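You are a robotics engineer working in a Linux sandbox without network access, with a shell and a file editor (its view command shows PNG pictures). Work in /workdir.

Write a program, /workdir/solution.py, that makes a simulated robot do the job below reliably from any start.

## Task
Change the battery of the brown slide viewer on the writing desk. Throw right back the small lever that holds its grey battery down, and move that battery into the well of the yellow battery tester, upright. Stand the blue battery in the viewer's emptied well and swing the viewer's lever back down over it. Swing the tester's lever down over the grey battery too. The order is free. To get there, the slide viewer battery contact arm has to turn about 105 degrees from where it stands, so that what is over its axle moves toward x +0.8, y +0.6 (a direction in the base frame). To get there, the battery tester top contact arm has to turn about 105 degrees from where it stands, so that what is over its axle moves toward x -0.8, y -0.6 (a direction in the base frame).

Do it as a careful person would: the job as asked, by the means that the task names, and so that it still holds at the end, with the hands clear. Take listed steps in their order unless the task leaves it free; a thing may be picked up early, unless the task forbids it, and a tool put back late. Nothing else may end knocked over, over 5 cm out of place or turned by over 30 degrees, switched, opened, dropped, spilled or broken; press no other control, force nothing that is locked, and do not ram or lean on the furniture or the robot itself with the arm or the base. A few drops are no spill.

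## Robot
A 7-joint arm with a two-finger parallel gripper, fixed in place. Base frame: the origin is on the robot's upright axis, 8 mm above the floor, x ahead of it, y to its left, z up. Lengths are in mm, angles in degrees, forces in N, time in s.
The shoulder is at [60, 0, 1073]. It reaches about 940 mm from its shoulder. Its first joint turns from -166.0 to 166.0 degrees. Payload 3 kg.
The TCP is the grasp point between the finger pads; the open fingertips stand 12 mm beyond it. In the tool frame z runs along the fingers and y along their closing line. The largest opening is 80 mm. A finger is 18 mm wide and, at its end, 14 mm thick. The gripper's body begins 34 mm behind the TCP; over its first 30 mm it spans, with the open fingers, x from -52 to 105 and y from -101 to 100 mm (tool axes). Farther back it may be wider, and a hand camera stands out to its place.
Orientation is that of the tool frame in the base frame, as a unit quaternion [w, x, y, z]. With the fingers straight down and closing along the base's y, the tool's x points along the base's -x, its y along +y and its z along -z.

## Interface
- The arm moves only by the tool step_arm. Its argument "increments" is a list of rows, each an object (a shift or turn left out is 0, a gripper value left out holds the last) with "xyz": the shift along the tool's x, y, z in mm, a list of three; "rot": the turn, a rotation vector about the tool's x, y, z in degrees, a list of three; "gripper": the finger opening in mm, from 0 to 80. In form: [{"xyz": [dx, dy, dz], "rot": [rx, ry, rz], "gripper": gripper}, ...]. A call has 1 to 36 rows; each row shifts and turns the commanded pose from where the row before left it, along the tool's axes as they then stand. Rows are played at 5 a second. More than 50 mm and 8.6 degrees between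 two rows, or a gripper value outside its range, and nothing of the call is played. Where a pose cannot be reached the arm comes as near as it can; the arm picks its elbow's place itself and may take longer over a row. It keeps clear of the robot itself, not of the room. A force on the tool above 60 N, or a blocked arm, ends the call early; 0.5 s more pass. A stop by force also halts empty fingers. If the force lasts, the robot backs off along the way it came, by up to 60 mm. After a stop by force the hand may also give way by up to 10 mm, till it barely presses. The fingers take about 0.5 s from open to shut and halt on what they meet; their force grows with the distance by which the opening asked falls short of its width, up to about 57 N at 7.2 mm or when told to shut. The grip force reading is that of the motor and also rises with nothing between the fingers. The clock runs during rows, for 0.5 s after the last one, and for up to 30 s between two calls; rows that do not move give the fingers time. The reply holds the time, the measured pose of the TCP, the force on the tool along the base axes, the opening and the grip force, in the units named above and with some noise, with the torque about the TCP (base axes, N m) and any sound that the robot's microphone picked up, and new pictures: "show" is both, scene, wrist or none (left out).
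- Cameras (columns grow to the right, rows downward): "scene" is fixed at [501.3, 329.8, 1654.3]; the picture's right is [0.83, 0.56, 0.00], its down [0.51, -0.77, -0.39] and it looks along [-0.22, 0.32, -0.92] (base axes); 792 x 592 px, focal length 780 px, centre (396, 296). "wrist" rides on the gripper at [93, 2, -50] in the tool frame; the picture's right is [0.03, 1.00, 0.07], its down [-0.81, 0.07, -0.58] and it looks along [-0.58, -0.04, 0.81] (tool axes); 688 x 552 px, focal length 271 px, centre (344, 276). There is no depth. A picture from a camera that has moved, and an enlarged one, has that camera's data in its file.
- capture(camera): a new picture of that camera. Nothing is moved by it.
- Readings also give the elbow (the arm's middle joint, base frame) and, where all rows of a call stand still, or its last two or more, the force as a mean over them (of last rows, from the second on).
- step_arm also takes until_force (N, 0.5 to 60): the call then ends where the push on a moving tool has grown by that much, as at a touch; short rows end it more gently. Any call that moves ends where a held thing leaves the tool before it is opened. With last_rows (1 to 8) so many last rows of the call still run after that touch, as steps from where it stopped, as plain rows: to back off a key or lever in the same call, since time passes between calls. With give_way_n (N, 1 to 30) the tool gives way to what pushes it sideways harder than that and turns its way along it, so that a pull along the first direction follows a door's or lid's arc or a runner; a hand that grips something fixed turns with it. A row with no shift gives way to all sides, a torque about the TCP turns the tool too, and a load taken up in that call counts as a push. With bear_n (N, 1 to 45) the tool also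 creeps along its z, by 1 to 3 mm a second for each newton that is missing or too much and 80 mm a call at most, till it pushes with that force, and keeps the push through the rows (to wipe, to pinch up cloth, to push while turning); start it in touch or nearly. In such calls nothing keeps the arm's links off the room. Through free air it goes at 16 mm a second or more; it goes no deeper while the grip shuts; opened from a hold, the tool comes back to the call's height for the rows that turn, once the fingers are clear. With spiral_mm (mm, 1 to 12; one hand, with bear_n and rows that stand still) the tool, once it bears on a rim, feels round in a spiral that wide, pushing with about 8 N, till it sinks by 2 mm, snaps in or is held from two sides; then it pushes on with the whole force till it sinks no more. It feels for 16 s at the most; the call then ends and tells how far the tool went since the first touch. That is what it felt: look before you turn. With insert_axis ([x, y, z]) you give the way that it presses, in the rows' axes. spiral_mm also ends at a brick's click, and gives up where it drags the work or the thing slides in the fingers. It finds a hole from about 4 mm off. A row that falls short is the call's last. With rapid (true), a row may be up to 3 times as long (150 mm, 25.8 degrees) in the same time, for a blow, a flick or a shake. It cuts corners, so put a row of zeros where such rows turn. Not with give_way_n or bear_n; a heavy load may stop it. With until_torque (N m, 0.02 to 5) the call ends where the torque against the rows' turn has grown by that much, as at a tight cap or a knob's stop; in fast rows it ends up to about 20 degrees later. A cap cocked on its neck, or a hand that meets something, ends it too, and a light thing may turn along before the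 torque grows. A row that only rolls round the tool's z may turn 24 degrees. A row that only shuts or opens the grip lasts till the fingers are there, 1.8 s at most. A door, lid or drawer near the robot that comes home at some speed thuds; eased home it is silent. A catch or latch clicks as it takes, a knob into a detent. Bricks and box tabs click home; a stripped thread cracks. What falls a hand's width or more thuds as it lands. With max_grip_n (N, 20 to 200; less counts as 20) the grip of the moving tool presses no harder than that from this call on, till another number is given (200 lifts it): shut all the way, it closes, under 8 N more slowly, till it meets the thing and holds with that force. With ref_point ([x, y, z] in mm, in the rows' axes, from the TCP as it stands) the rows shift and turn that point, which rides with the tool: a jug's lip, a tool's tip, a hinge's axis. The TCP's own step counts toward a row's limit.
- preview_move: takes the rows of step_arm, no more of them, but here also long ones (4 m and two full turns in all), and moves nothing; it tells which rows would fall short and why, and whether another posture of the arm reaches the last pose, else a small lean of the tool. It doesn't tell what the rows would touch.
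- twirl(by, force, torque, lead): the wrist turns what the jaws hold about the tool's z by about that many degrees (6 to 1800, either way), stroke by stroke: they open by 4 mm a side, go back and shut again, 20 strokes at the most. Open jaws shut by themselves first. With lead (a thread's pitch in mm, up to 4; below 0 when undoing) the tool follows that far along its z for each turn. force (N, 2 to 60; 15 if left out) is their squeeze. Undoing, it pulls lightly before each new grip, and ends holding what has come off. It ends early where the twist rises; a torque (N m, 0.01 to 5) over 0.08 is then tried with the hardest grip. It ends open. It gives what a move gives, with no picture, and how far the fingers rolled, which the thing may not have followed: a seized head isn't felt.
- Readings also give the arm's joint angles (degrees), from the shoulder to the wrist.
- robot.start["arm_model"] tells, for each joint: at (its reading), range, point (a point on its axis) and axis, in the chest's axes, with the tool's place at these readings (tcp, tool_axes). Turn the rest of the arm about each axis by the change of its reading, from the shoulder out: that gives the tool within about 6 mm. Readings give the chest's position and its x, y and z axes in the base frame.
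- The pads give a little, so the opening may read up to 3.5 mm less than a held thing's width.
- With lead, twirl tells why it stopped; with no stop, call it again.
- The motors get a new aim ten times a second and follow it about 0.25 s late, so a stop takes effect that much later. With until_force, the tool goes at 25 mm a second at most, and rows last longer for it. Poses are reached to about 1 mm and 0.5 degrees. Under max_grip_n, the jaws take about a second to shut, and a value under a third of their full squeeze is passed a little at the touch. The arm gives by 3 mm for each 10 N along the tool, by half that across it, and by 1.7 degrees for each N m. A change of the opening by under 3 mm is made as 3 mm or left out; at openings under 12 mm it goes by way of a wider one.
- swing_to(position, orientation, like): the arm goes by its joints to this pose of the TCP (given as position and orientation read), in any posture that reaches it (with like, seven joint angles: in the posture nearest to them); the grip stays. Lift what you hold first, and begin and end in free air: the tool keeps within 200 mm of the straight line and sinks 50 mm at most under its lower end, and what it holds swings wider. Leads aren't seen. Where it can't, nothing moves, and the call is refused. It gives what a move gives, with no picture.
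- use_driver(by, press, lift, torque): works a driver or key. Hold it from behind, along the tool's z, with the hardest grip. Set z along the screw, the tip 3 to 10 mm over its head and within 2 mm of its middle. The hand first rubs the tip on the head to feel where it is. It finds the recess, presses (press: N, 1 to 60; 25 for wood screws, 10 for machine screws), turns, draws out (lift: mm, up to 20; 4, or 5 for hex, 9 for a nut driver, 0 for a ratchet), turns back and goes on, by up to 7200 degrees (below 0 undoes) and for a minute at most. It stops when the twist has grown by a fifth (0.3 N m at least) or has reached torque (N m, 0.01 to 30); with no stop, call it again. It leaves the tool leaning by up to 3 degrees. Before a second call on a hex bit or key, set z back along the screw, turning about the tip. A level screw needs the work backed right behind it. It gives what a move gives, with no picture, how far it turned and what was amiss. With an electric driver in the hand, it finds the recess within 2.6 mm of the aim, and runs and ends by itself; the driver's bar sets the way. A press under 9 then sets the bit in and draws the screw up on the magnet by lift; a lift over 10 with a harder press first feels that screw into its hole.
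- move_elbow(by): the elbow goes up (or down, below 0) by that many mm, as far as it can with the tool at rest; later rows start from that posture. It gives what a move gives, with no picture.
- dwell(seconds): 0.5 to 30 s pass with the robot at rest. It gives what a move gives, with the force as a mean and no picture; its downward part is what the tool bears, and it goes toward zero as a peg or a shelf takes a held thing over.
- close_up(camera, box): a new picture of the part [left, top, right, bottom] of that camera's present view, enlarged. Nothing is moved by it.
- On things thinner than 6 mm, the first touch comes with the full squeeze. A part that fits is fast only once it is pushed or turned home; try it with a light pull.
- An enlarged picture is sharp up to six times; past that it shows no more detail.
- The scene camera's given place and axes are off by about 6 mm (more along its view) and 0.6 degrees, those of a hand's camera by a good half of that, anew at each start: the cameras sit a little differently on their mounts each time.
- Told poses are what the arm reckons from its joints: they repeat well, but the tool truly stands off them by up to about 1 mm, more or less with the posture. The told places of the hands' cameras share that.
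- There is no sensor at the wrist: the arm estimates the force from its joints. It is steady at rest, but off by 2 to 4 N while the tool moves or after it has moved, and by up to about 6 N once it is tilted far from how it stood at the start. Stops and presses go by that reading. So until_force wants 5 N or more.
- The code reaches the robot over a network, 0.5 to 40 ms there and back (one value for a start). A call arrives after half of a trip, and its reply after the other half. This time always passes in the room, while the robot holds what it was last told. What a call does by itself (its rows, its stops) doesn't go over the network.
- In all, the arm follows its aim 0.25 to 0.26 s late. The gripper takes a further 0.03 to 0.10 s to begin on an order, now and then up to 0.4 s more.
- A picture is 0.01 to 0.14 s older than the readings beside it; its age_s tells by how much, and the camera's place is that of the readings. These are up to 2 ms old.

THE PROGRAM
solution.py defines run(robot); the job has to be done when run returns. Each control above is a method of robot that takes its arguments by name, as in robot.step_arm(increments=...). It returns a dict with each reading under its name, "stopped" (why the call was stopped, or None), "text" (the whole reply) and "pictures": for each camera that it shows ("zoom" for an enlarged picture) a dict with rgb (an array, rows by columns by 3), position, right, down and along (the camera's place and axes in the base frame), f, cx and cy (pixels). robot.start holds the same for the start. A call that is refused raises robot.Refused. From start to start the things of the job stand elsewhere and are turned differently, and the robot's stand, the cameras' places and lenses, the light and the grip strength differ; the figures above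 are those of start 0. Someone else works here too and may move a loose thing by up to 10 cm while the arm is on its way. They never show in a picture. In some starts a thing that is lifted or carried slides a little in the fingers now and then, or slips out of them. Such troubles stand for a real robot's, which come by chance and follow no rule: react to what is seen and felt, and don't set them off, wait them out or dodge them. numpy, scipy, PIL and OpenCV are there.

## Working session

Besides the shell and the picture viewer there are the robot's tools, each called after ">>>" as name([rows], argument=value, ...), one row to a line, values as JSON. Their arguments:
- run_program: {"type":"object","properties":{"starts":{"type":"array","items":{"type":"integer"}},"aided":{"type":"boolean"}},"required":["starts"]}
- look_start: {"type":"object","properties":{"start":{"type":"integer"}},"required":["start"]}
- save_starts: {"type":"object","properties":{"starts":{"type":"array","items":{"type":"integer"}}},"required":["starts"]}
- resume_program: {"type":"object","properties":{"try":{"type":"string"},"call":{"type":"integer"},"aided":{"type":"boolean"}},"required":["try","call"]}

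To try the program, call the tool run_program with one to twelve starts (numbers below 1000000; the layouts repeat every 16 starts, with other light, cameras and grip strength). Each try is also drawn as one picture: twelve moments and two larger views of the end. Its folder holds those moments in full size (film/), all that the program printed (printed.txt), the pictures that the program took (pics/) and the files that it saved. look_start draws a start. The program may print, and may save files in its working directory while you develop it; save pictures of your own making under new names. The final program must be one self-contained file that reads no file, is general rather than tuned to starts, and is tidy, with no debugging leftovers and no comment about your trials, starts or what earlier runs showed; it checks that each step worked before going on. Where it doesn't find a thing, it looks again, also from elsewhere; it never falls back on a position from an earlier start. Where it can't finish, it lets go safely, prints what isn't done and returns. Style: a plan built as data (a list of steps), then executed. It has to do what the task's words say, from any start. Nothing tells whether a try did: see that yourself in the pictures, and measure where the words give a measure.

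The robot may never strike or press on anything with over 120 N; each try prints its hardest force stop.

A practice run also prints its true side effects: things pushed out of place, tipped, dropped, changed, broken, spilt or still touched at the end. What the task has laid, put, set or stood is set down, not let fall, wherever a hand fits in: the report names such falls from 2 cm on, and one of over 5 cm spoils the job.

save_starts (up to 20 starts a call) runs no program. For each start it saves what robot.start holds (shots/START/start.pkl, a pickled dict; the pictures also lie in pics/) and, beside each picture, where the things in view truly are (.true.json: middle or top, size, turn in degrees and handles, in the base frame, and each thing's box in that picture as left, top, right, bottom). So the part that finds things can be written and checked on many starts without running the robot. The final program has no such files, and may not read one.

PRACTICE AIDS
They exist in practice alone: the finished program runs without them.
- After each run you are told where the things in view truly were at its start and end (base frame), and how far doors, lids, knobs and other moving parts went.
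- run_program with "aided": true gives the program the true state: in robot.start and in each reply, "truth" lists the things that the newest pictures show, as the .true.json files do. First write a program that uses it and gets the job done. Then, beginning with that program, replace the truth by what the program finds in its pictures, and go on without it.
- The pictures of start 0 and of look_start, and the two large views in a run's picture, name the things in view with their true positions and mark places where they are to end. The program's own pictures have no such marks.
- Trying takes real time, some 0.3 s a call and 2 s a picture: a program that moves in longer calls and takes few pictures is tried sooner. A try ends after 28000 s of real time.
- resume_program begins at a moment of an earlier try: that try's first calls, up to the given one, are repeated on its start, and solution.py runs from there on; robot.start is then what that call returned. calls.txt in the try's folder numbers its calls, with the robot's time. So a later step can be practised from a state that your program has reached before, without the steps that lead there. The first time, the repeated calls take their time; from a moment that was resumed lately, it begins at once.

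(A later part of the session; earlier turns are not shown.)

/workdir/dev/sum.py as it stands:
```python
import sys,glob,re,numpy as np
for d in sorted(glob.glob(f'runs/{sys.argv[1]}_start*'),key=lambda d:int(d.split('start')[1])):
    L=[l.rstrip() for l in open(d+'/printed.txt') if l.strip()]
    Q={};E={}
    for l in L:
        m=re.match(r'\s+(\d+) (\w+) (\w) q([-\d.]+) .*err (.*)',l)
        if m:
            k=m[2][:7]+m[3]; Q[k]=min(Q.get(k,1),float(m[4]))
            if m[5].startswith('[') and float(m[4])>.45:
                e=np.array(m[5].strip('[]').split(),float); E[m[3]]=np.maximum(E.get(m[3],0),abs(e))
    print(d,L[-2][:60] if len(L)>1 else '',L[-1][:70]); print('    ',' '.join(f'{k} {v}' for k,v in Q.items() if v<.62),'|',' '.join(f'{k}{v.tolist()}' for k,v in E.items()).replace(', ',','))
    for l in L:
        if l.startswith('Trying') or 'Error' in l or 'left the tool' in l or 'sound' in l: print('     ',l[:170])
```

>>> run_program(starts=[1,2,3,4,5,6,7,8,9,10,11,12], aided=true)

```text
start 1: the program ran to its end; ended at 394 s after 284 calls; force stops 0; side effects: none; picture: runs/010_start1/film.png
truly, at the start (base frame, mm): slide viewer battery contact arm middle [400.0, 700.0, 828.0], turned to 1.7 degrees (shut 0.0, open 110.0); battery middle [401.0, 701.0, 800.0], turned -32.0 degrees; battery tester well top [491.0, 579.0, 733.0], turned -58.0 degrees; battery tester top contact arm middle [512.0, 593.0, 802.0], turned to 110.0 degrees (shut 0.0, open 110.0); battery middle [272.0, 721.0, 730.0], turned -60.0 degrees; slide viewer battery well top [401.0, 701.0, 777.0], turned -32.0 degrees
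truly, at the end (base frame, mm): slide viewer battery contact arm middle [416.0, 728.0, 846.0], turned to 110.0 degrees (shut 0.0, open 110.0); battery middle [490.0, 578.0, 757.0], turned -59.0 degrees; battery tester well top [491.0, 579.0, 733.0], turned -58.0 degrees; battery tester top contact arm middle [512.0, 593.0, 802.0], turned to 110.0 degrees (shut 0.0, open 110.0); battery middle [272.0, 721.0, 730.0], turned -60.0 degrees; slide viewer battery well top [402.0, 706.0, 777.0], turned -32.0 degrees
truly, parts that move: slide viewer battery contact arm turns from 0 (shut) to 110 (open) degrees: 1.7 at the start, 1.5 to 110 on the way, 110 at the end; battery tester top contact arm turns from 0 (shut) to 110 (open) degrees: 110 at the start, 110 to 110 on the way, 110 at the end; battery tester test button slides from 0 (shut) to 3 (open) mm: -0 at the start, -0 to -0 on the way, -0 at the end; slide viewer light button slides from 0 (shut) to 3 (open) mm: -0 at the start, -0 to -0 on the way, -0 at the end; adding machine plus button slides from 0 (shut) to 3 (open) mm: -0 at the start, -0 to -0 on the way, -0 at the end; adding machine three button slides from 0 (shut) to 3 (open) mm: -0 at the start, -0 to -0 on the way, -0 at the end; adding machine minus button slides from 0 (shut) to 3 (open) mm: -0 at the start, -0 to -0 on the way, -0 at the end; adding machine zero button slides from 0 (shut) to 3 (open) mm: -0 at the start, -0 to -0 on the way, -0 at the end

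start 2: the program ran to its end; ended at 298 s after 281 calls; force stops 0; side effects: none; picture: runs/010_start2/film.png
truly, at the start (base frame, mm): slide viewer battery contact arm middle [452.0, 620.0, 852.0], turned to 2.2 degrees (shut 0.0, open 110.0); battery middle [453.0, 621.0, 823.0], turned -42.0 degrees; battery tester well top [499.0, 486.0, 754.0], turned -64.0 degrees; television stand middle [-202.0, 1617.0, 288.0], turned -49.0 degrees; battery tester top contact arm middle [523.0, 498.0, 825.0], turned to 110.0 degrees (shut 0.0, open 110.0); battery middle [239.0, 718.0, 752.0], turned 69.0 degrees; slide viewer battery well top [453.0, 621.0, 799.0], turned -42.0 degrees
truly, at the end (base frame, mm): slide viewer battery contact arm middle [453.0, 620.0, 852.0], turned to 1.9 degrees (shut 0.0, open 110.0); battery middle [501.0, 489.0, 778.0], turned -102.0 degrees; battery tester well top [504.0, 489.0, 754.0], turned -65.0 degrees; television stand middle [-202.0, 1617.0, 288.0], turned -49.0 degrees; battery tester top contact arm middle [502.0, 488.0, 807.0], turned to 1.6 degrees (shut 0.0, open 110.0); battery middle [453.0, 620.0, 823.0], turned 28.0 degrees; slide viewer battery well top [454.0, 621.0, 799.0], turned -42.0 degrees
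truly, parts that move: slide viewer battery contact arm turns from 0 (shut) to 110 (open) degrees: 2.2 at the start, 0.6 to 110 on the way, 1.9 at the end; battery tester top contact arm turns from 0 (shut) to 110 (open) degrees: 110 at the start, -0 to 110 on the way, 1.6 at the end; slide viewer light button slides from 0 (shut) to 3 (open) mm: -0 at the start, -0 to -0 on the way, -0 at the end; battery tester test button slides from 0 (shut) to 3 (open) mm: -0 at the start, -0 to -0 on the way, -0 at the end; adding machine zero button slides from 0 (shut) to 3 (open) mm: -0 at the start, -0 to -0 on the way, -0 at the end; adding machine plus button slides from 0 (shut) to 3 (open) mm: -0 at the start, -0 to -0 on the way, -0 at the end; adding machine three button slides from 0 (shut) to 3 (open) mm: -0 at the start, -0 to -0 on the way, -0 at the end; adding machine two button slides from 0 (shut) to 3 (open) mm: -0 at the start, -0 to -0 on the way, -0 at the end

start 3: the program ran to its end; ended at 285 s after 275 calls; force stops 0; side effects: none; picture: runs/010_start3/film.png
truly, at the start (base frame, mm): slide viewer battery contact arm middle [355.0, 622.0, 821.0], turned to 1.9 degrees (shut 0.0, open 110.0); battery middle [355.0, 623.0, 794.0], turned -46.0 degrees; battery tester well top [423.0, 518.0, 727.0], turned -26.0 degrees; battery tester top contact arm middle [434.0, 542.0, 795.0], turned to 110.0 degrees (shut 0.0, open 110.0); battery middle [200.0, 697.0, 724.0], turned -170.0 degrees; slide viewer battery well top [356.0, 623.0, 771.0], turned -46.0 degrees; battery tester test button middle [396.0, 463.0, 728.0], slid to -0.0 (shut 0.0, open 3.0); slide viewer light button middle [275.0, 596.0, 805.0], slid to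 -0.0 (shut 0.0, open 3.0); battery tester middle [410.0, 492.0, 737.0], turned -26.0 degrees; slide viewer middle [295.0, 616.0, 759.0], turned -46.0 degrees
truly, at the end (base frame, mm): slide viewer battery contact arm middle [359.0, 626.0, 821.0], turned to 1.7 degrees (shut 0.0, open 110.0); battery middle [420.0, 516.0, 750.0], turned -21.0 degrees; battery tester well top [422.0, 517.0, 727.0], turned -26.0 degrees; battery tester top contact arm middle [422.0, 516.0, 778.0], turned to 1.9 degrees (shut 0.0, open 110.0); battery middle [357.0, 627.0, 794.0], turned -116.0 degrees; slide viewer battery well top [360.0, 627.0, 771.0], turned -46.0 degrees; battery tester test button middle [396.0, 461.0, 728.0], slid to -0.0 (shut 0.0, open 3.0); slide viewer light button middle [279.0, 601.0, 805.0], slid to -0.0 (shut 0.0, open 3.0); battery tester middle [410.0, 491.0, 737.0], turned -26.0 degrees; slide viewer middle [299.0, 620.0, 759.0], turned -46.0 degrees
truly, parts that move: slide viewer battery contact arm turns from 0 (shut) to 110 (open) degrees: 1.9 at the start, 0.7 to 110 on the way, 1.7 at the end; battery tester top contact arm turns from 0 (shut) to 110 (open) degrees: 110 at the start, 0.9 to 110 on the way, 1.9 at the end; battery tester test button slides from 0 (shut) to 3 (open) mm: -0 at the start, -0 to -0 on the way, -0 at the end; slide viewer light button slides from 0 (shut) to 3 (open) mm: -0 at the start, -0 to -0 on the way, -0 at the end; adding machine plus button slides from 0 (shut) to 3 (open) mm: -0 at the start, -0 to -0 on the way, -0 at the end; adding machine three button slides from 0 (shut) to 3 (open) mm: -0 at the start, -0 to -0 on the way, -0 at the end; adding machine zero button slides from 0 (shut) to 3 (open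) mm: -0 at the start, -0 to -0 on the way, -0 at the end; adding machine two button slides from 0 (shut) to 3 (open) mm: -0 at the start, -0 to -0 on the way, -0 at the end

start 4: the program ran to its end; ended at 304 s after 299 calls; force stops 0; side effects: none; picture: runs/010_start4/film.png
truly, at the start (base frame, mm): slide viewer battery contact arm middle [422.0, 621.0, 828.0], turned to 2.1 degrees (shut 0.0, open 110.0); battery middle [422.0, 622.0, 800.0], turned -36.0 degrees; battery tester well top [495.0, 505.0, 734.0], turned -64.0 degrees; television stand middle [-253.0, 1558.0, 280.0], turned -46.0 degrees; battery tester top contact arm middle [518.0, 516.0, 802.0], turned to 110.0 degrees (shut 0.0, open 110.0); battery middle [221.0, 606.0, 731.0], turned 168.0 degrees; slide viewer battery well top [422.0, 622.0, 777.0], turned -36.0 degrees; battery tester test button middle [440.0, 478.0, 735.0], slid to -0.0 (shut 0.0, open 3.0); slide viewer light button middle [347.0, 582.0, 812.0], slid to -0.0 (shut 0.0, open 3.0); battery tester middle [469.0, 492.0, 744.0], turned -64.0 degrees; slide viewer middle [364.0, 605.0, 766.0], turned -36.0 degrees; index card middle [639.0, 462.0, 709.0], turned -46.0 degrees; rubber stamp middle [595.0, 561.0, 744.0], turned -46.0 degrees; ink pad middle [705.0, 358.0, 714.0], turned -46.0 degrees; adding machine plus button middle [541.0, 651.0, 747.0], slid to -0.0 (shut 0.0, open 3.0)
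truly, at the end (base frame, mm): slide viewer battery contact arm middle [420.0, 624.0, 828.0], turned to 2.0 degrees (shut 0.0, open 110.0); battery middle [491.0, 507.0, 757.0], turned -74.0 degrees; battery tester well top [493.0, 508.0, 734.0], turned -64.0 degrees; television stand middle [-253.0, 1558.0, 280.0], turned -46.0 degrees; battery tester top contact arm middle [492.0, 507.0, 784.0], turned to 1.8 degrees (shut 0.0, open 110.0); battery middle [419.0, 624.0, 801.0], turned 165.0 degrees; slide viewer battery well top [420.0, 625.0, 777.0], turned -36.0 degrees; battery tester test button middle [437.0, 481.0, 735.0], slid to -0.0 (shut 0.0, open 3.0); slide viewer light button middle [346.0, 585.0, 812.0], slid to -0.0 (shut 0.0, open 3.0); battery tester middle [467.0, 495.0, 744.0], turned -64.0 degrees; slide viewer middle [362.0, 608.0, 766.0], turned -36.0 degrees; index card middle [639.0, 462.0, 709.0], turned -46.0 degrees; rubber stamp middle [595.0, 561.0, 744.0], turned -46.0 degrees; ink pad middle [705.0, 358.0, 714.0], turned -46.0 degrees; adding machine plus button middle [541.0, 651.0, 747.0], slid to -0.0 (shut 0.0, open 3.0)
truly, parts that move: slide viewer battery contact arm turns from 0 (shut) to 110 (open) degrees: 2.1 at the start, 0.7 to 110 on the way, 2 at the end; battery tester top contact arm turns from 0 (shut) to 110 (open) degrees: 110 at the start, 0.5 to 110 on the way, 1.8 at the end; battery tester test button slides from 0 (shut) to 3 (open) mm: -0 at the start, -0 to -0 on the way, -0 at the end; slide viewer light button slides from 0 (shut) to 3 (open) mm: -0 at the start, -0 to -0 on the way, -0 at the end; adding machine plus button slides from 0 (shut) to 3 (open) mm: -0 at the start, -0 to -0 on the way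, -0 at the end; adding machine zero button slides from 0 (shut) to 3 (open) mm: -0 at the start, -0 to -0 on the way, -0 at the end; adding machine three button slides from 0 (shut) to 3 (open) mm: -0 at the start, -0 to -0 on the way, -0 at the end; adding machine two button slides from 0 (shut) to 3 (open) mm: -0 at the start, -0 to -0 on the way, -0 at the end

start 5: the program ran to its end; ended at 278 s after 275 calls; force stops 0; side effects: none; picture: runs/010_start5/film.png
truly, at the start (base frame, mm): slide viewer battery contact arm middle [359.0, 647.0, 832.0], turned to 2.2 degrees (shut 0.0, open 110.0); battery middle [359.0, 648.0, 805.0], turned -54.0 degrees; battery tester well top [448.0, 552.0, 738.0], turned -51.0 degrees; television stand middle [-353.0, 1577.0, 284.0], turned -44.0 degrees; battery tester top contact arm middle [468.0, 568.0, 806.0], turned to 110.0 degrees (shut 0.0, open 110.0); battery middle [233.0, 727.0, 735.0], turned -80.0 degrees; slide viewer battery well top [360.0, 648.0, 781.0], turned -54.0 degrees; battery tester test button middle [400.0, 513.0, 740.0], slid to -0.0 (shut 0.0, open 3.0); ink pad middle [652.0, 417.0, 719.0], turned -44.0 degrees; battery tester middle [425.0, 534.0, 748.0], turned -51.0 degrees
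truly, at the end (base frame, mm): slide viewer battery contact arm middle [364.0, 647.0, 832.0], turned to 2.2 degrees (shut 0.0, open 110.0); battery middle [448.0, 551.0, 761.0], turned -56.0 degrees; battery tester well top [449.0, 551.0, 738.0], turned -52.0 degrees; television stand middle [-353.0, 1577.0, 284.0], turned -44.0 degrees; battery tester top contact arm middle [447.0, 551.0, 789.0], turned to 2.0 degrees (shut 0.0, open 110.0); battery middle [365.0, 649.0, 805.0], turned -14.0 degrees; slide viewer battery well top [365.0, 647.0, 781.0], turned -54.0 degrees; battery tester test button middle [400.0, 514.0, 740.0], slid to -0.0 (shut 0.0, open 3.0); ink pad middle [652.0, 417.0, 719.0], turned -44.0 degrees; battery tester middle [426.0, 534.0, 748.0], turned -52.0 degrees
truly, parts that move: slide viewer battery contact arm turns from 0 (shut) to 110 (open) degrees: 2.2 at the start, 0.7 to 110 on the way, 2.2 at the end; battery tester top contact arm turns from 0 (shut) to 110 (open) degrees: 110 at the start, 0.9 to 110 on the way, 2 at the end; battery tester test button slides from 0 (shut) to 3 (open) mm: -0 at the start, -0 to -0 on the way, -0 at the end; slide viewer light button slides from 0 (shut) to 3 (open) mm: -0 at the start, -0 to -0 on the way, -0 at the end; adding machine zero button slides from 0 (shut) to 3 (open) mm: -0 at the start, -0 to -0 on the way, -0 at the end; adding machine three button slides from 0 (shut) to 3 (open) mm: -0 at the start, -0 to -0 on the way, -0 at the end; adding machine plus button slides from 0 (shut) to 3 (open) mm: -0 at the start, -0 to -0 on the way, -0 at the end; adding machine two button slides from 0 (shut) to 3 (open) mm: -0 at the start, -0 to -0 on the way, -0 at the end

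start 6: the program ran to its end; ended at 302 s after 273 calls; force stops 0; side effects: none; picture: runs/010_start6/film.png
truly, at the start (base frame, mm): slide viewer battery contact arm middle [442.0, 619.0, 944.0], turned to 2.4 degrees (shut 0.0, open 110.0); battery middle [443.0, 620.0, 913.0], turned -53.0 degrees; battery tester well top [511.0, 489.0, 837.0], turned -60.0 degrees; battery tester top contact arm middle [537.0, 503.0, 915.0], turned to 110.0 degrees (shut 0.0, open 110.0); battery middle [145.0, 665.0, 834.0], turned 3.0 degrees; slide viewer battery well top [443.0, 620.0, 887.0], turned -53.0 degrees; battery tester test button middle [451.0, 454.0, 839.0], slid to -0.0 (shut 0.0, open 3.0); slide viewer light button middle [348.0, 602.0, 926.0], slid to -0.0 (shut 0.0, open 3.0); battery tester middle [483.0, 472.0, 849.0], turned -60.0 degrees
truly, at the end (base frame, mm): slide viewer battery contact arm middle [441.0, 620.0, 944.0], turned to 2.4 degrees (shut 0.0, open 110.0); battery middle [511.0, 491.0, 863.0], turned -78.0 degrees; battery tester well top [511.0, 489.0, 837.0], turned -60.0 degrees; battery tester top contact arm middle [510.0, 489.0, 895.0], turned to 1.7 degrees (shut 0.0, open 110.0); battery middle [441.0, 622.0, 913.0], turned -32.0 degrees; slide viewer battery well top [442.0, 621.0, 887.0], turned -51.0 degrees; battery tester test button middle [451.0, 454.0, 839.0], slid to -0.0 (shut 0.0, open 3.0); slide viewer light button middle [348.0, 599.0, 926.0], slid to -0.0 (shut 0.0, open 3.0); battery tester middle [483.0, 473.0, 849.0], turned -60.0 degrees
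truly, parts that move: slide viewer battery contact arm turns from 0 (shut) to 110 (open) degrees: 2.4 at the start, 1 to 110 on the way, 2.4 at the end; battery tester top contact arm turns from 0 (shut) to 110 (open) degrees: 110 at the start, 0.6 to 110 on the way, 1.7 at the end; battery tester test button slides from 0 (shut) to 3 (open) mm: -0 at the start, -0 to -0 on the way, -0 at the end; slide viewer light button slides from 0 (shut) to 3 (open) mm: -0 at the start, -0 to -0 on the way, -0 at the end; adding machine plus button slides from 0 (shut) to 3 (open) mm: -0 at the start, -0 to -0 on the way, -0 at the end; adding machine three button slides from 0 (shut) to 3 (open) mm: -0 at the start, -0 to -0 on the way, -0 at the end; adding machine zero button slides from 0 (shut) to 3 (open) mm: -0 at the start, -0 to -0 on the way, -0 at the end; adding machine two button slides from 0 (shut) to 3 (open) mm: -0 at the start, -0 to -0 on the way, -0 at the end

start 7: the program ran to its end; ended at 268 s after 266 calls; force stops 0; side effects: none; picture: runs/010_start7/film.png
truly, at the start (base frame, mm): slide viewer battery contact arm middle [370.0, 674.0, 828.0], turned to 2.2 degrees (shut 0.0, open 110.0); battery middle [371.0, 675.0, 800.0], turned -36.0 degrees; battery tester well top [453.0, 558.0, 734.0], turned -59.0 degrees; television stand middle [-427.0, 1528.0, 280.0], turned -39.0 degrees; battery tester top contact arm middle [475.0, 571.0, 802.0], turned to 110.0 degrees (shut 0.0, open 110.0); battery middle [175.0, 658.0, 731.0], turned -44.0 degrees; slide viewer battery well top [371.0, 675.0, 777.0], turned -36.0 degrees; slide viewer light button middle [296.0, 636.0, 812.0], slid to -0.0 (shut 0.0, open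 3.0)
truly, at the end (base frame, mm): slide viewer battery contact arm middle [369.0, 678.0, 828.0], turned to 1.8 degrees (shut 0.0, open 110.0); battery middle [450.0, 556.0, 757.0], turned -56.0 degrees; battery tester well top [451.0, 558.0, 734.0], turned -60.0 degrees; television stand middle [-427.0, 1528.0, 280.0], turned -39.0 degrees; battery tester top contact arm middle [450.0, 557.0, 784.0], turned to 1.7 degrees (shut 0.0, open 110.0); battery middle [369.0, 677.0, 800.0], turned -30.0 degrees; slide viewer battery well top [370.0, 679.0, 777.0], turned -37.0 degrees; slide viewer light button middle [295.0, 640.0, 812.0], slid to -0.0 (shut 0.0, open 3.0)
truly, parts that move: slide viewer battery contact arm turns from 0 (shut) to 110 (open) degrees: 2.2 at the start, 0.5 to 110 on the way, 1.8 at the end; battery tester top contact arm turns from 0 (shut) to 110 (open) degrees: 110 at the start, 0.8 to 110 on the way, 1.7 at the end; slide viewer light button slides from 0 (shut) to 3 (open) mm: -0 at the start, -0 to -0 on the way, -0 at the end; battery tester test button slides from 0 (shut) to 3 (open) mm: -0 at the start, -0 to -0 on the way, -0 at the end; adding machine zero button slides from 0 (shut) to 3 (open) mm: -0 at the start, -0 to -0 on the way, -0 at the end; adding machine plus button slides from 0 (shut) to 3 (open) mm: -0 at the start, -0 to -0 on the way, -0 at the end; adding machine three button slides from 0 (shut) to 3 (open) mm: -0 at the start, -0 to -0 on the way, -0 at the end; adding machine two button slides from 0 (shut) to 3 (open) mm: -0 at the start, -0 to -0 on the way, -0 at the end

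start 8: the program ran to its end; ended at 329 s after 294 calls; force stops 0; side effects: none; picture: runs/010_start8/film.png
truly, at the start (base frame, mm): slide viewer battery contact arm middle [484.0, 631.0, 827.0], turned to 2.0 degrees (shut 0.0, open 110.0); battery middle [485.0, 631.0, 799.0], turned -40.0 degrees; battery tester well top [558.0, 500.0, 732.0], turned -59.0 degrees; battery tester top contact arm middle [580.0, 513.0, 801.0], turned to 110.0 degrees (shut 0.0, open 110.0); battery middle [356.0, 699.0, 729.0], turned 149.0 degrees; slide viewer battery well top [485.0, 632.0, 776.0], turned -40.0 degrees
truly, at the end (base frame, mm): slide viewer battery contact arm middle [488.0, 637.0, 827.0], turned to 2.0 degrees (shut 0.0, open 110.0); battery middle [557.0, 500.0, 755.0], turned -60.0 degrees; battery tester well top [557.0, 500.0, 732.0], turned -59.0 degrees; battery tester top contact arm middle [556.0, 500.0, 783.0], turned to 1.9 degrees (shut 0.0, open 110.0); battery middle [488.0, 635.0, 799.0], turned -145.0 degrees; slide viewer battery well top [489.0, 638.0, 776.0], turned -41.0 degrees
truly, parts that move: slide viewer battery contact arm turns from 0 (shut) to 110 (open) degrees: 2 at the start, 0.7 to 110 on the way, 2 at the end; battery tester top contact arm turns from 0 (shut) to 110 (open) degrees: 110 at the start, 0.5 to 110 on the way, 1.9 at the end; battery tester test button slides from 0 (shut) to 3 (open) mm: -0 at the start, -0 to -0 on the way, -0 at the end; slide viewer light button slides from 0 (shut) to 3 (open) mm: -0 at the start, -0 to -0 on the way, -0 at the end; adding machine plus button slides from 0 (shut) to 3 (open) mm: -0 at the start, -0 to -0 on the way, -0 at the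 end; adding machine three button slides from 0 (shut) to 3 (open) mm: -0 at the start, -0 to -0 on the way, -0 at the end; adding machine zero button slides from 0 (shut) to 3 (open) mm: -0 at the start, -0 to -0 on the way, -0 at the end; adding machine two button slides from 0 (shut) to 3 (open) mm: -0 at the start, -0 to -0 on the way, -0 at the end

start 9: the program ran to its end; ended at 294 s after 276 calls; force stops 0; side effects: none; picture: runs/010_start9/film.png
truly, at the start (base frame, mm): slide viewer battery contact arm middle [438.0, 589.0, 970.0], turned to 2.3 degrees (shut 0.0, open 110.0); battery middle [439.0, 590.0, 938.0], turned -50.0 degrees; battery tester well top [518.0, 455.0, 860.0], turned -45.0 degrees; television stand middle [-400.0, 1641.0, 334.0], turned -43.0 degrees; battery tester top contact arm middle [539.0, 477.0, 940.0], turned to 110.0 degrees (shut 0.0, open 110.0); battery middle [272.0, 658.0, 857.0], turned -66.0 degrees; slide viewer battery well top [439.0, 590.0, 911.0], turned -50.0 degrees
truly, at the end (base frame, mm): slide viewer battery contact arm middle [441.0, 589.0, 970.0], turned to 2.1 degrees (shut 0.0, open 110.0); battery middle [517.0, 455.0, 887.0], turned -43.0 degrees; battery tester well top [517.0, 454.0, 860.0], turned -44.0 degrees; television stand middle [-400.0, 1641.0, 334.0], turned -43.0 degrees; battery tester top contact arm middle [516.0, 453.0, 919.0], turned to 2.1 degrees (shut 0.0, open 110.0); battery middle [442.0, 589.0, 938.0], turned -5.0 degrees; slide viewer battery well top [443.0, 590.0, 911.0], turned -50.0 degrees
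truly, parts that move: slide viewer battery contact arm turns from 0 (shut) to 110 (open) degrees: 2.3 at the start, 0.7 to 110 on the way, 2.1 at the end; battery tester top contact arm turns from 0 (shut) to 110 (open) degrees: 110 at the start, 0.5 to 110 on the way, 2.1 at the end; slide viewer light button slides from 0 (shut) to 3 (open) mm: -0 at the start, -0 to -0 on the way, -0 at the end; battery tester test button slides from 0 (shut) to 3 (open) mm: -0 at the start, -0 to -0 on the way, -0 at the end; adding machine plus button slides from 0 (shut) to 3 (open) mm: -0 at the start, -0 to -0 on the way, -0 at the end; adding machine three button slides from 0 (shut) to 3 (open) mm: -0 at the start, -0 to -0 on the way, -0 at the end; adding machine zero button slides from 0 (shut) to 3 (open) mm: -0 at the start, -0 to -0 on the way, -0 at the end; adding machine two button slides from 0 (shut) to 3 (open) mm: -0 at the start, -0 to -0 on the way, -0 at the end

start 10: the program ran to its end; ended at 281 s after 263 calls; force stops 0; side effects: none; picture: runs/010_start10/film.png
truly, at the start (base frame, mm): slide viewer battery contact arm middle [452.0, 666.0, 869.0], turned to 1.9 degrees (shut 0.0, open 110.0); battery middle [452.0, 667.0, 840.0], turned -44.0 degrees; battery tester well top [546.0, 535.0, 770.0], turned -60.0 degrees; battery tester top contact arm middle [569.0, 549.0, 842.0], turned to 110.0 degrees (shut 0.0, open 110.0); battery middle [264.0, 663.0, 767.0], turned 103.0 degrees; slide viewer battery well top [452.0, 667.0, 816.0], turned -44.0 degrees; battery tester test button middle [491.0, 503.0, 772.0], slid to -0.0 (shut 0.0, open 3.0); slide viewer light button middle [369.0, 637.0, 852.0], slid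 to -0.0 (shut 0.0, open 3.0)
truly, at the end (base frame, mm): slide viewer battery contact arm middle [460.0, 669.0, 869.0], turned to 1.7 degrees (shut 0.0, open 110.0); battery middle [548.0, 538.0, 794.0], turned -64.0 degrees; battery tester well top [547.0, 537.0, 770.0], turned -59.0 degrees; battery tester top contact arm middle [546.0, 536.0, 823.0], turned to 1.7 degrees (shut 0.0, open 110.0); battery middle [461.0, 670.0, 840.0], turned 117.0 degrees; slide viewer battery well top [461.0, 670.0, 816.0], turned -44.0 degrees; battery tester test button middle [492.0, 504.0, 772.0], slid to -0.0 (shut 0.0, open 3.0); slide viewer light button middle [377.0, 640.0, 852.0], slid to -0.0 (shut 0.0, open 3.0)
truly, parts that move: slide viewer battery contact arm turns from 0 (shut) to 110 (open) degrees: 1.9 at the start, 0.8 to 110 on the way, 1.7 at the end; battery tester top contact arm turns from 0 (shut) to 110 (open) degrees: 110 at the start, 0.6 to 110 on the way, 1.7 at the end; battery tester test button slides from 0 (shut) to 3 (open) mm: -0 at the start, -0 to -0 on the way, -0 at the end; slide viewer light button slides from 0 (shut) to 3 (open) mm: -0 at the start, -0 to -0 on the way, -0 at the end; adding machine plus button slides from 0 (shut) to 3 (open) mm: -0 at the start, -0 to -0 on the way, -0 at the end; adding machine three button slides from 0 (shut) to 3 (open) mm: -0 at the start, -0 to -0 on the way, -0 at the end; adding machine zero button slides from 0 (shut) to 3 (open) mm: -0 at the start, -0 to -0 on the way, -0 at the end; adding machine two button slides from 0 (shut) to 3 (open) mm: -0 at the start, -0 to -0 on the way, -0 at the end

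start 11: the program ran to its end; ended at 284 s after 263 calls; force stops 0; side effects: none; picture: runs/010_start11/film.png
truly, at the start (base frame, mm): slide viewer battery contact arm middle [395.0, 611.0, 918.0], turned to 2.3 degrees (shut 0.0, open 110.0); battery middle [395.0, 612.0, 887.0], turned -36.0 degrees; battery tester well top [480.0, 497.0, 813.0], turned -34.0 degrees; battery tester top contact arm middle [496.0, 521.0, 889.0], turned to 110.0 degrees (shut 0.0, open 110.0); battery middle [174.0, 614.0, 810.0], turned -36.0 degrees; slide viewer battery well top [396.0, 612.0, 862.0], turned -36.0 degrees
truly, at the end (base frame, mm): slide viewer battery contact arm middle [401.0, 616.0, 918.0], turned to 2.0 degrees (shut 0.0, open 110.0); battery middle [479.0, 494.0, 839.0], turned -29.0 degrees; battery tester well top [478.0, 497.0, 813.0], turned -34.0 degrees; battery tester top contact arm middle [478.0, 496.0, 869.0], turned to 2.0 degrees (shut 0.0, open 110.0); battery middle [401.0, 616.0, 887.0], turned -22.0 degrees; slide viewer battery well top [402.0, 618.0, 862.0], turned -36.0 degrees
truly, parts that move: slide viewer battery contact arm turns from 0 (shut) to 110 (open) degrees: 2.3 at the start, 0.6 to 110 on the way, 2 at the end; battery tester top contact arm turns from 0 (shut) to 110 (open) degrees: 110 at the start, 0.7 to 110 on the way, 2 at the end; battery tester test button slides from 0 (shut) to 3 (open) mm: -0 at the start, -0 to -0 on the way, -0 at the end; slide viewer light button slides from 0 (shut) to 3 (open) mm: -0 at the start, -0 to -0 on the way, -0 at the end; adding machine plus button slides from 0 (shut) to 3 (open) mm: -0 at the start, -0 to -0 on the way, -0 at the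 end; adding machine three button slides from 0 (shut) to 3 (open) mm: -0 at the start, -0 to -0 on the way, -0 at the end; adding machine zero button slides from 0 (shut) to 3 (open) mm: -0 at the start, -0 to -0 on the way, -0 at the end; adding machine two button slides from 0 (shut) to 3 (open) mm: -0 at the start, -0 to -0 on the way, -0 at the end

start 12: the program ran to its end; ended at 266 s after 270 calls; force stops 0; side effects: none; picture: runs/010_start12/film.png
truly, at the start (base frame, mm): slide viewer battery contact arm middle [466.0, 658.0, 838.0], turned to 1.7 degrees (shut 0.0, open 110.0); battery middle [467.0, 659.0, 810.0], turned -49.0 degrees; battery tester well top [541.0, 562.0, 742.0], turned -33.0 degrees; television stand middle [-249.0, 1598.0, 280.0], turned -44.0 degrees; battery tester top contact arm middle [555.0, 584.0, 811.0], turned to 110.0 degrees (shut 0.0, open 110.0); battery middle [263.0, 680.0, 739.0], turned -148.0 degrees; slide viewer battery well top [467.0, 659.0, 786.0], turned -49.0 degrees; slide viewer light button middle [383.0, 636.0, 821.0], slid to -0.0 (shut 0.0, open 3.0)
truly, at the end (base frame, mm): slide viewer battery contact arm middle [471.0, 659.0, 838.0], turned to 1.8 degrees (shut 0.0, open 110.0); battery middle [542.0, 562.0, 765.0], turned -17.0 degrees; battery tester well top [542.0, 563.0, 742.0], turned -34.0 degrees; television stand middle [-249.0, 1598.0, 280.0], turned -44.0 degrees; battery tester top contact arm middle [541.0, 562.0, 793.0], turned to 1.8 degrees (shut 0.0, open 110.0); battery middle [471.0, 660.0, 810.0], turned -147.0 degrees; slide viewer battery well top [472.0, 660.0, 786.0], turned -50.0 degrees; slide viewer light button middle [388.0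, 638.0, 821.0], slid to -0.0 (shut 0.0, open 3.0)
truly, parts that move: slide viewer battery contact arm turns from 0 (shut) to 110 (open) degrees: 1.7 at the start, 0.6 to 110 on the way, 1.8 at the end; battery tester top contact arm turns from 0 (shut) to 110 (open) degrees: 110 at the start, 0.6 to 110 on the way, 1.8 at the end; slide viewer light button slides from 0 (shut) to 3 (open) mm: -0 at the start, -0 to -0 on the way, -0 at the end; battery tester test button slides from 0 (shut) to 3 (open) mm: -0 at the start, -0 to -0 on the way, -0 at the end; adding machine plus button slides from 0 (shut) to 3 (open) mm: -0 at the start, -0 to -0 on the way, -0 at the end; adding machine three button slides from 0 (shut) to 3 (open) mm: -0 at the start, -0 to -0 on the way, -0 at the end; adding machine zero button slides from 0 (shut) to 3 (open) mm: -0 at the start, -0 to -0 on the way, -0 at the end; adding machine two button slides from 0 (shut) to 3 (open) mm: -0 at the start, -0 to -0 on the way, -0 at the end
```

```bash
cd /workdir && python dev/sum.py 010
```

```text
runs/010_start1 Not done: stand the blue battery in the viewer; swing the vi calls 285 pics 85 real 608 cpu 133 t 393.6
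     inspectV 0.09 inspectB 0.28 | T[1.1,1.5,1.5,0.9,1.2] V[0.5,1.5,0.9,1.1,1.9] B[0.9,1.6,1.3,0.0]
      Trying to stand the blue battery in the viewer: the hand can't get at the blue battery
      Trying to stand the blue battery in the viewer: the hand can't get at the blue battery
      Trying to stand the blue battery in the viewer: the hand can't get at the blue battery
      Trying to stand the blue battery in the viewer: the hand can't get at the blue battery
      Trying to stand the blue battery in the viewer: the hand can't get at the blue battery
      Trying to stand the blue battery in the viewer: the hand can't get at the blue battery
runs/010_start2 Done. calls 282 pics 73 real 464 cpu 37 t 298.4
     track_hB 0.26 | T[2.3,1.8,2.2,0.3,7.2] V[1.5,1.6,2.0,0.6,1.1] B[8.8,2.3,6.5,4.0]
runs/010_start3 Done. calls 276 pics 73 real 454 cpu 42 t 284.8
      | T[0.9,0.8,1.6,0.6,1.5] V[1.0,1.1,1.6,0.7,1.0] B[1.4,1.1,1.7,1.0]
runs/010_start4 Done. calls 300 pics 77 real 443 cpu 39 t 303.7
      | T[1.1,1.1,2.3,0.8,6.7] V[1.2,1.2,1.8,0.8,1.5] B[1.4,1.1,2.4,1.0]
          call 138 t 143.5 [221.3, 605.3, 775.2] F [-0.4, -0.5, -3.2] w 0.0 38.1 q4 118.5 stopped in row 4: the held thing left the tool; th []
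      Trying to stand the blue battery in the viewer: the arm stopped: stopped in row 4: the held thing left the tool; the commanded pose is now the measured one
runs/010_start5 Done. calls 276 pics 73 real 414 cpu 37 t 278.1
     track_hB 0.25 | T[0.7,1.5,2.0,0.6,1.5] V[1.2,0.9,0.8,0.4,1.6] B[4.9,1.3,7.6,1.0]
runs/010_start6 Done. calls 274 pics 71 real 452 cpu 49 t 302.0
     trackV 0.48 track_hB 0.57 | T[2.0,0.6,1.0,0.3,2.1] V[1.9,0.8,1.8,0.7,3.2] B[3.5,0.7,2.9,6.0]
runs/010_start7 Done. calls 267 pics 69 real 393 cpu 36 t 268.2
      | T[1.8,1.5,3.3,0.6,0.8] V[1.0,2.1,2.8,0.6,1.0] B[1.3,2.2,3.3,1.0]
runs/010_start8 Done. calls 295 pics 79 real 523 cpu 62 t 329.0
     inspectB 0.16 | T[0.6,0.6,0.8,0.7,0.9] V[1.0,1.0,1.1,0.6,1.5] B[2.2,0.9,1.2,1.0]
runs/010_start9 Done. calls 277 pics 73 real 446 cpu 50 t 294.5
     trackV 0.61 | T[0.9,1.6,1.4,0.4,1.2] V[1.2,1.3,1.8,0.5,1.5] B[1.7,1.7,2.5,1.0]
runs/010_start10 Done. calls 264 pics 69 real 469 cpu 37 t 280.6
     trackV 0.6 track_hB 0.33 | T[0.7,0.5,0.7,0.5,0.6] V[1.7,0.7,1.0,0.5,1.5] B[15.3,4.0,15.9,4.0]
runs/010_start11 Done. calls 264 pics 69 real 457 cpu 47 t 284.0
      | T[0.9,1.4,1.3,0.6,0.7] V[1.0,1.7,1.7,0.6,1.1] B[2.3,1.5,1.8,1.0]
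runs/010_start12 Done. calls 271 pics 71 real 400 cpu 27 t 265.6
      | T[0.8,0.8,1.5,0.4,1.1] V[1.3,0.8,0.9,0.7,2.2] B[1.4,1.0,1.8,1.0]
```

```bash
cd /workdir && f(){ grep -v '^ *$' runs/010_start$1/printed.txt; }; echo S1; f 1 | sed -n '/STEP stand/,$p' | head -9; f 1 | grep -B1 -A1 "inspect V q0.0"; for s in 2 5 6 10; do echo S$s; f $s | grep -E "track_hold" | cut -c1-110; done; echo S7; f 7 | grep -E "inspect" | cut -c1-130|head -6; echo S8;  f 8 | grep -E "inspect B|grip yaw"; f 6 | grep -E "track V q0.[45]"
```

```text
S1
STEP stand the blue battery in the viewer call 163
  23 inspect V q0.74 [401.2 706.5 777.8] yaw 58.9 k 0.935 ang 109.9 moved 0.1 err [ 0.1  0.9  0.8  0.9 -0.1]
  24 inspect B q0.40 [794.  330.1 706.8] tilt 89.8 moved 12.7 err [ 216.6 -328.8  -50.1    0. ]
  25 inspect B q0.28 [742.5 372.7 709. ] tilt 90.0 moved 7.5 err [ 156.4 -288.3  -48.     0. ]
  26 inspect B q0.72 [270.9 721.1 707.1] tilt 0.0 moved 5.1 err [-0.9  0.6  0.6  0. ]
Trying to stand the blue battery in the viewer: the hand can't get at the blue battery
    call 213 t 312.8 [214.7, 750.3, 900.5] F [1.6, 1.0, -1.3] w 31.6 0.0 q4 65.0  []
  27 inspect V q0.78 [401.4 706.  777.3] yaw 58.9 k 0.937 ang 110.3 moved 0.8 err [-0.3  0.5  0.3  0.9  0.3]
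  28 inspect B q0.76 [271.3 721.1 706.7] tilt 0.0 moved 0.5 err [-0.6  0.4  0.2  0. ]
STEP throw the viewer's lever back call 23
  1 inspect V q0.09 [420.6 639.5 799.9] yaw 49.1 k 0.921 ang 1.3 moved 5.3 err [-33.6 -55.1  22.9  -8.9  -0.4]
  2 inspect V q0.73 [399.5 701.4 777.5] yaw 59.0 k 0.940 ang 2.3 moved 0.9 err [-0.5  1.5  0.5  1.   0.6]
S2
  15 track_hold B q0.84 [450.5 620.3 821.6] tilt 0.3 moved 0.2 err [ 0.2  1.8 -2.3  1. ]
  18 track_hold B q0.75 [497.5 487.3 807.1] tilt 0.2 moved 0.4 err [-0.5  0.2 -2.8  0. ]
  19 track_hold B q0.82 [497.7 487.8 752.1] tilt 0.1 moved 0.4 err [-0.3  0.8 -2.8  0. ]
  27 track_hold B q0.63 [237.2 719.4 749.9] tilt 0.3 moved 0.7 err [ 1.6  1.6 -2.   1. ]
  28 track_hold B q0.68 [236.5 721.4 748.1] tilt 3.6 moved 7.1 err [ 5.1  1.8 -3.9  1. ]
  29 track_hold B q0.46 [236.6 716.6 756.2] tilt 2.2 moved 3.0 err [-1.7  1.8  4.3  1. ]
  30 track_hold B q0.47 [237.1 707.3 750.7] tilt 15.0 moved 0.5 err [-4.3  2.3 -2.1  1. ]
  31 track_hold B q0.46 [236.7 706.6 750.2] tilt 16.9 moved 7.3 err [-4.2  2.3 -2.7  1. ]
  32 track_hold B q0.48 [236.7 709.5 755.5] tilt 14.8 moved 3.2 err [-2.2  2.   2.8  1. ]
  33 track_hold B q0.46 [236.2 730.6 751.5] tilt 13.6 moved 1.5 err [ 7.2  1.5 -1.1  1. ]
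  34 track_hold B q0.49 [236.  732.5 746.1] tilt 14.2 moved 3.1 err [ 8.8  1.6 -6.5  1. ]
  35 track_hold B q0.28 [238.2 728.6 758.6] tilt 15.0 moved 0.7 err [4.4 0.4 5.9 1. ]
  36 track_hold B q0.32 [237.2 696.3 754.7] tilt 30.2 moved 0.5 err [-9.4  2.6 -0.5  1. ]
  37 track_hold B q0.29 [237.2 692.5 748.6] tilt 30.0 moved 0.5 err [-13.3   2.9  -6.6   1. ]
  38 track_hold B q0.30 [237.2 700.4 762.3] tilt 30.1 moved 0.4 err [-5.4  2.2  7.1  1. ]
  39 track_hold B q0.43 [236.  741.3 756.4] tilt 29.8 moved 1.7 err [11.5  0.9  1.3  1. ]
  40 track_hold B q0.43 [235.8 744.9 751.3] tilt 29.9 moved 3.0 err [15.1  0.9 -3.8  1. ]
  41 track_hold B q0.42 [236.2 737.1 759.1] tilt 32.0 moved 4.1 err [6.4 1.3 3.5 1. ]
  42 track_hold B q0.38 [237.4 688.9 768.2] tilt 45.4 moved 6.4 err [-11.8   2.4   9.1   1. ]
  43 track_hold B q0.26 [237.4 681.2 756.5] tilt 45.0 moved 0.2 err [-19.5   3.2  -2.4   1. ]
  44 track_hold B q0.41 [237.3 691.9 766.5] tilt 44.3 moved 1.5 err [-9.1  2.3  7.7  1. ]
  45 track_hold B q0.28 [238.  750.7 762.8] tilt 45.2 moved 0.6 err [15.7 -0.4  3.8  1. ]
  46 track_hold B q0.29 [237.8 756.7 758.1] tilt 44.6 moved 0.6 err [21.7 -0.6 -0.7  1. ]
  47 track_hold B q0.28 [237.8 745.3 769.2] tilt 44.8 moved 0.3 err [10.4  0.2 10.3  1. ]
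  50 track_hold B q0.71 [450.6 619.3 852.6] tilt 0.1 moved 0.3 err [ 5.1  1.9 -4.3  4. ]
  51 track_hold B q0.77 [451.1 620.1 812.9] tilt 0.3 moved 0.4 err [ 4.7  2.1 -4.   4. ]
  53 track_hold B q0.80 [449.7 618.4 853.9] tilt 3.5 moved 2.4 err [ 1.7  1.5 -3.1  3. ]
  54 track_hold B q0.90 [451.  621.6 797.1] tilt 0.1 moved 0.1 err [ 0.6  1.8 -2.8  1. ]
S5
  15 track_hold B q0.79 [359.6 646.8 805.3] tilt 0.2 moved 0.5 err [ 0.1  0.8 -1.3  0. ]
  18 track_hold B q0.80 [447.7 551.5 791.4] tilt 0.1 moved 0.4 err [-0.6 -0.2 -1.2  0. ]
  19 track_hold B q0.88 [447.6 552.2 736.8] tilt 0.4 moved 0.3 err [-0.4  0.4 -0.8  0. ]
  27 track_hold B q0.62 [229.9 727.6 735.6] tilt 0.2 moved 0.5 err [-3.  -1.2 -1.   0. ]
  28 track_hold B q0.61 [233.  725.7 734.2] tilt 1.9 moved 7.4 err [ 1.4 -1.1 -2.5  0. ]
  29 track_hold B q0.54 [229.4 727.9 741.3] tilt 0.7 moved 2.6 err [-3.4 -1.3  4.6  0. ]
  30 track_hold B q0.46 [222.6 731.5 740.4] tilt 18.0 moved 4.3 err [-4.  -1.3  2.6  0. ]
  31 track_hold B q0.42 [218.9 733.9 725.8] tilt 16.5 moved 4.2 err [ -9.   -1.5 -11.8   0. ]
  32 track_hold B q0.37 [221.8 732.2 744.7] tilt 15.0 moved 0.7 err [-6.2 -1.4  7.3  0. ]
  33 track_hold B q0.57 [237.3 724.7 733.8] tilt 12.9 moved 4.9 err [-0.2 -0.7 -3.4  0. ]
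  34 track_hold B q0.48 [241.9 720.6 729.8] tilt 14.9 moved 0.8 err [ 4.9 -1.  -7.6  0. ]
  35 track_hold B q0.33 [238.1 722.8 744.5] tilt 15.0 moved 0.6 err [ 0.5 -1.2  7.   0. ]
  36 track_hold B q0.26 [212.4 738.  746.1] tilt 30.5 moved 4.3 err [-11.5  -2.1   6.3   0. ]
  37 track_hold B q0.29 [207.5 740.6 735.5] tilt 30.0 moved 0.5 err [-17.2  -1.7  -4.3   0. ]
  38 track_hold B q0.29 [214.3 736.5 748.5] tilt 30.1 moved 0.8 err [-9.2 -1.5  8.7  0. ]
  39 track_hold B q0.45 [249.1 716.3 740.4] tilt 34.2 moved 1.1 err [ 6.3 -1.  -0.3  0. ]
  40 track_hold B q0.40 [252.7 714.3 734.8] tilt 29.8 moved 0.7 err [11.9 -0.8 -5.   0. ]
  41 track_hold B q0.46 [246.  718.1 745.7] tilt 35.0 moved 2.6 err [ 2.4 -1.1  4.8  0. ]
  42 track_hold B q0.35 [205.8 741.5 752.7] tilt 48.6 moved 4.6 err [-13.2  -1.7   8.2   0. ]
  43 track_hold B q0.40 [198.2 745.9 743.9] tilt 45.0 moved 0.5 err [-23.1  -1.9   0.4   0. ]
  44 track_hold B q0.25 [208.  740.2 755.2] tilt 45.0 moved 0.6 err [-11.7  -1.6  11.7   0. ]
  45 track_hold B q0.45 [257.4 711.4 746.8] tilt 48.2 moved 1.5 err [11.6 -0.7  2.4  0. ]
  46 track_hold B q0.45 [262.1 708.8 742.1] tilt 45.2 moved 0.7 err [17.8 -0.6 -1.4  0. ]
  47 track_hold B q0.28 [252.9 716.5 753.5] tilt 42.1 moved 1.6 err [ 6.8  0.3 10.9  0. ]
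  50 track_hold B q0.79 [361.3 648.7 835.5] tilt 1.9 moved 2.1 err [-2.9 -0.3 -0.2  0. ]
  51 track_hold B q0.84 [360.4 647.8 780.9] tilt 1.5 moved 0.7 err [-1.4  0.  -0.8  1. ]
S6
  15 track_hold B q0.80 [443.  621.2 910.5] tilt 1.9 moved 1.2 err [ 0.8 -0.2  0.1  2. ]
  18 track_hold B q0.77 [512.6 490.  891.1] tilt 0.1 moved 0.2 err [ 1.   0.6 -0.2  0. ]
  19 track_hold B q0.88 [512.8 489.2 836.8] tilt 0.3 moved 0.3 err [ 0.6 -0.1 -0.6  0. ]
  27 track_hold B q0.79 [144.3 666.7 831.7] tilt 1.2 moved 0.4 err [ 1.1  0.7 -0.6  1. ]
  30 track_hold B q0.74 [441.5 621.7 939.7] tilt 5.4 moved 2.2 err [-3.1  0.4  2.3  1. ]
  31 track_hold B q0.57 [441.9 622.9 890.2] tilt 2.7 moved 0.7 err [-3.5  0.1  2.9  6. ]
  32 track_hold B q0.94 [443.5 624.2 886.8] tilt 4.7 moved 4.3 err [ 2.   0.3 -0.6  6. ]
S10
  15 track_hold B q0.82 [455.  667.2 840.3] tilt 0.1 moved 0.3 err [ 0.2  0.2 -0.2  0. ]
  18 track_hold B q0.79 [544.7 534.4 824.9] tilt 3.9 moved 1.8 err [-3.1  0.6  1.3  0. ]
  19 track_hold B q0.67 [546.7 536.  772.1] tilt 0.1 moved 0.4 err [-3.3  1.   1.6  4. ]
  20 track_hold B q0.65 [546.6 535.9 763.7] tilt 0.2 moved 0.6 err [-3.5  1.1 -6.8  4. ]
  21 track_hold B q0.57 [547.2 536.6 782.7] tilt 3.9 moved 2.8 err [-2.1 -0.3 12.1  4. ]
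  22 track_hold B q0.36 [536.9 530.5 775.4] tilt 15.0 moved 0.7 err [-8.1  1.7  4.   4. ]
  23 track_hold B q0.56 [535.2 529.6 765.5] tilt 17.1 moved 1.9 err [-9.2  1.7 -6.1  4. ]
  24 track_hold B q0.57 [541.1 532.7 783.7] tilt 17.6 moved 3.2 err [-2.4  1.2 12.1  4. ]
  25 track_hold B q0.58 [557.5 541.5 773.5] tilt 14.8 moved 1.2 err [ 2.5 -0.2  2.2  4. ]
  26 track_hold B q0.55 [557.9 543.  764. ] tilt 17.0 moved 1.3 err [ 2.7  0.5 -7.6  4. ]
  27 track_hold B q0.39 [555.6 540.3 780.3] tilt 15.0 moved 0.4 err [ 0.1 -0.1  9.   4. ]
  28 track_hold B q0.46 [526.  525.6 780.8] tilt 29.0 moved 2.2 err [-14.3   4.    7.2   4. ]
  29 track_hold B q0.33 [524.5 522.9 774. ] tilt 29.9 moved 0.3 err [-16.9   2.    0.2   4. ]
  30 track_hold B q0.64 [533.2 529.4 787.6] tilt 33.9 moved 3.3 err [-4.5  2.5 12.9  4. ]
  31 track_hold B q0.59 [568.5 544.6 777.2] tilt 28.8 moved 3.4 err [ 8.  -1.7  3.6  4. ]
  32 track_hold B q0.48 [571.6 547.8 772.7] tilt 27.7 moved 4.4 err [12.6 -3.3 -0.6  4. ]
  33 track_hold B q0.49 [564.  543.8 780.5] tilt 31.1 moved 2.6 err [ 2.8 -0.8  6.4  4. ]
  34 track_hold B q0.52 [521.  521.1 785.4] tilt 46.1 moved 3.7 err [-15.3   2.2   7.3   4. ]
  35 track_hold B q0.33 [515.6 517.9 783.3] tilt 44.9 moved 0.5 err [-21.9   2.7   5.7   4. ]
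  36 track_hold B q0.51 [527.6 525.  794.8] tilt 48.9 moved 2.8 err [-6.9  1.4 15.9  4. ]
  37 track_hold B q0.55 [575.9 552.7 783.3] tilt 44.2 moved 1.6 err [13.2 -0.9  5.9  4. ]
  38 track_hold B q0.40 [580.6 555.3 776.1] tilt 45.1 moved 0.2 err [18.3 -1.1 -1.6  4. ]
  39 track_hold B q0.46 [570.7 549.6 786.8] tilt 45.5 moved 0.7 err [ 6.8 -0.1  8.9  4. ]
  47 track_hold B q0.55 [261.7 661.5 766.7] tilt 2.0 moved 2.3 err [-2.8 -0.3 14.1  0. ]
  48 track_hold B q0.83 [261.8 661.7 754. ] tilt 3.4 moved 6.1 err [-3.3 -0.1  1.4  0. ]
  51 track_hold B q0.81 [456.1 668.3 868.1] tilt 0.4 moved 2.7 err [-2.4  0.5  1.6  3. ]
  52 track_hold B q0.80 [456.5 667.2 816.1] tilt 2.3 moved 1.5 err [-0.7 -0.5  0.5  2. ]
S7
  0 inspect T q0.73 [452.2 558.6 730.7] yaw 30.7 k 0.935 ang 109.9 moved 1.1 err [-0.4  0.9 -3.3 -0.3 -0.1]
  1 inspect V q0.70 [369.4 675.9 775. ] yaw 53.7 k 0.931 ang 2.1 moved 4.1 err [-0.2  1.9 -2.  -0.3 -0.1]
  9 inspect T q0.64 [451.9 558.4 731.6] yaw 30.6 k 0.932 ang 110.2 moved 0.9 err [-0.7  0.9 -2.4 -0.4  0.2]
  10 inspect V q0.77 [369.6 677.3 774.7] yaw 54.1 k 0.933 ang 110.0 moved 0.5 err [-0.6  1.3 -2.3  0.1  0. ]
  20 inspect T q0.73 [451.8 558.5 730.7] yaw 30.7 k 0.935 ang 110.8 moved 0.7 err [-0.8  1.1 -3.3 -0.3  0.8]
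  22 inspect V q0.87 [369.5 677.6 774.8] yaw 54.2 k 0.931 ang 109.9 moved 0.4 err [-0.4  1.6 -2.2  0.2 -0.1]
S8
  grip yaw 50 pitch 22 hold [16.5  0.  40.7] room 6.0
  23 inspect B q0.40 [830.7 328.2 707.7] tilt 90.1 moved 6.6 err [ 172.1 -268.   -48.3    0. ]
  24 inspect B q0.16 [841.4 311.6 678.6] tilt 90.0 moved 1.2 err [ 222.5 -288.8  -77.4    0. ]
  25 inspect B q0.78 [355.8 699.2 705.9] tilt 0.0 moved 3.4 err [0.1 0.2 0.4 0. ]
  grip yaw -20 pitch 22 hold [16.4  0.  40.7] room 8.3
  29 track V q0.48 [442.3 623.  885.9] yaw 39.1 k 1.063 ang 108.8 moved 0.4 err [ 1.6 -0.  -1.1  0.1 -1.2]
```

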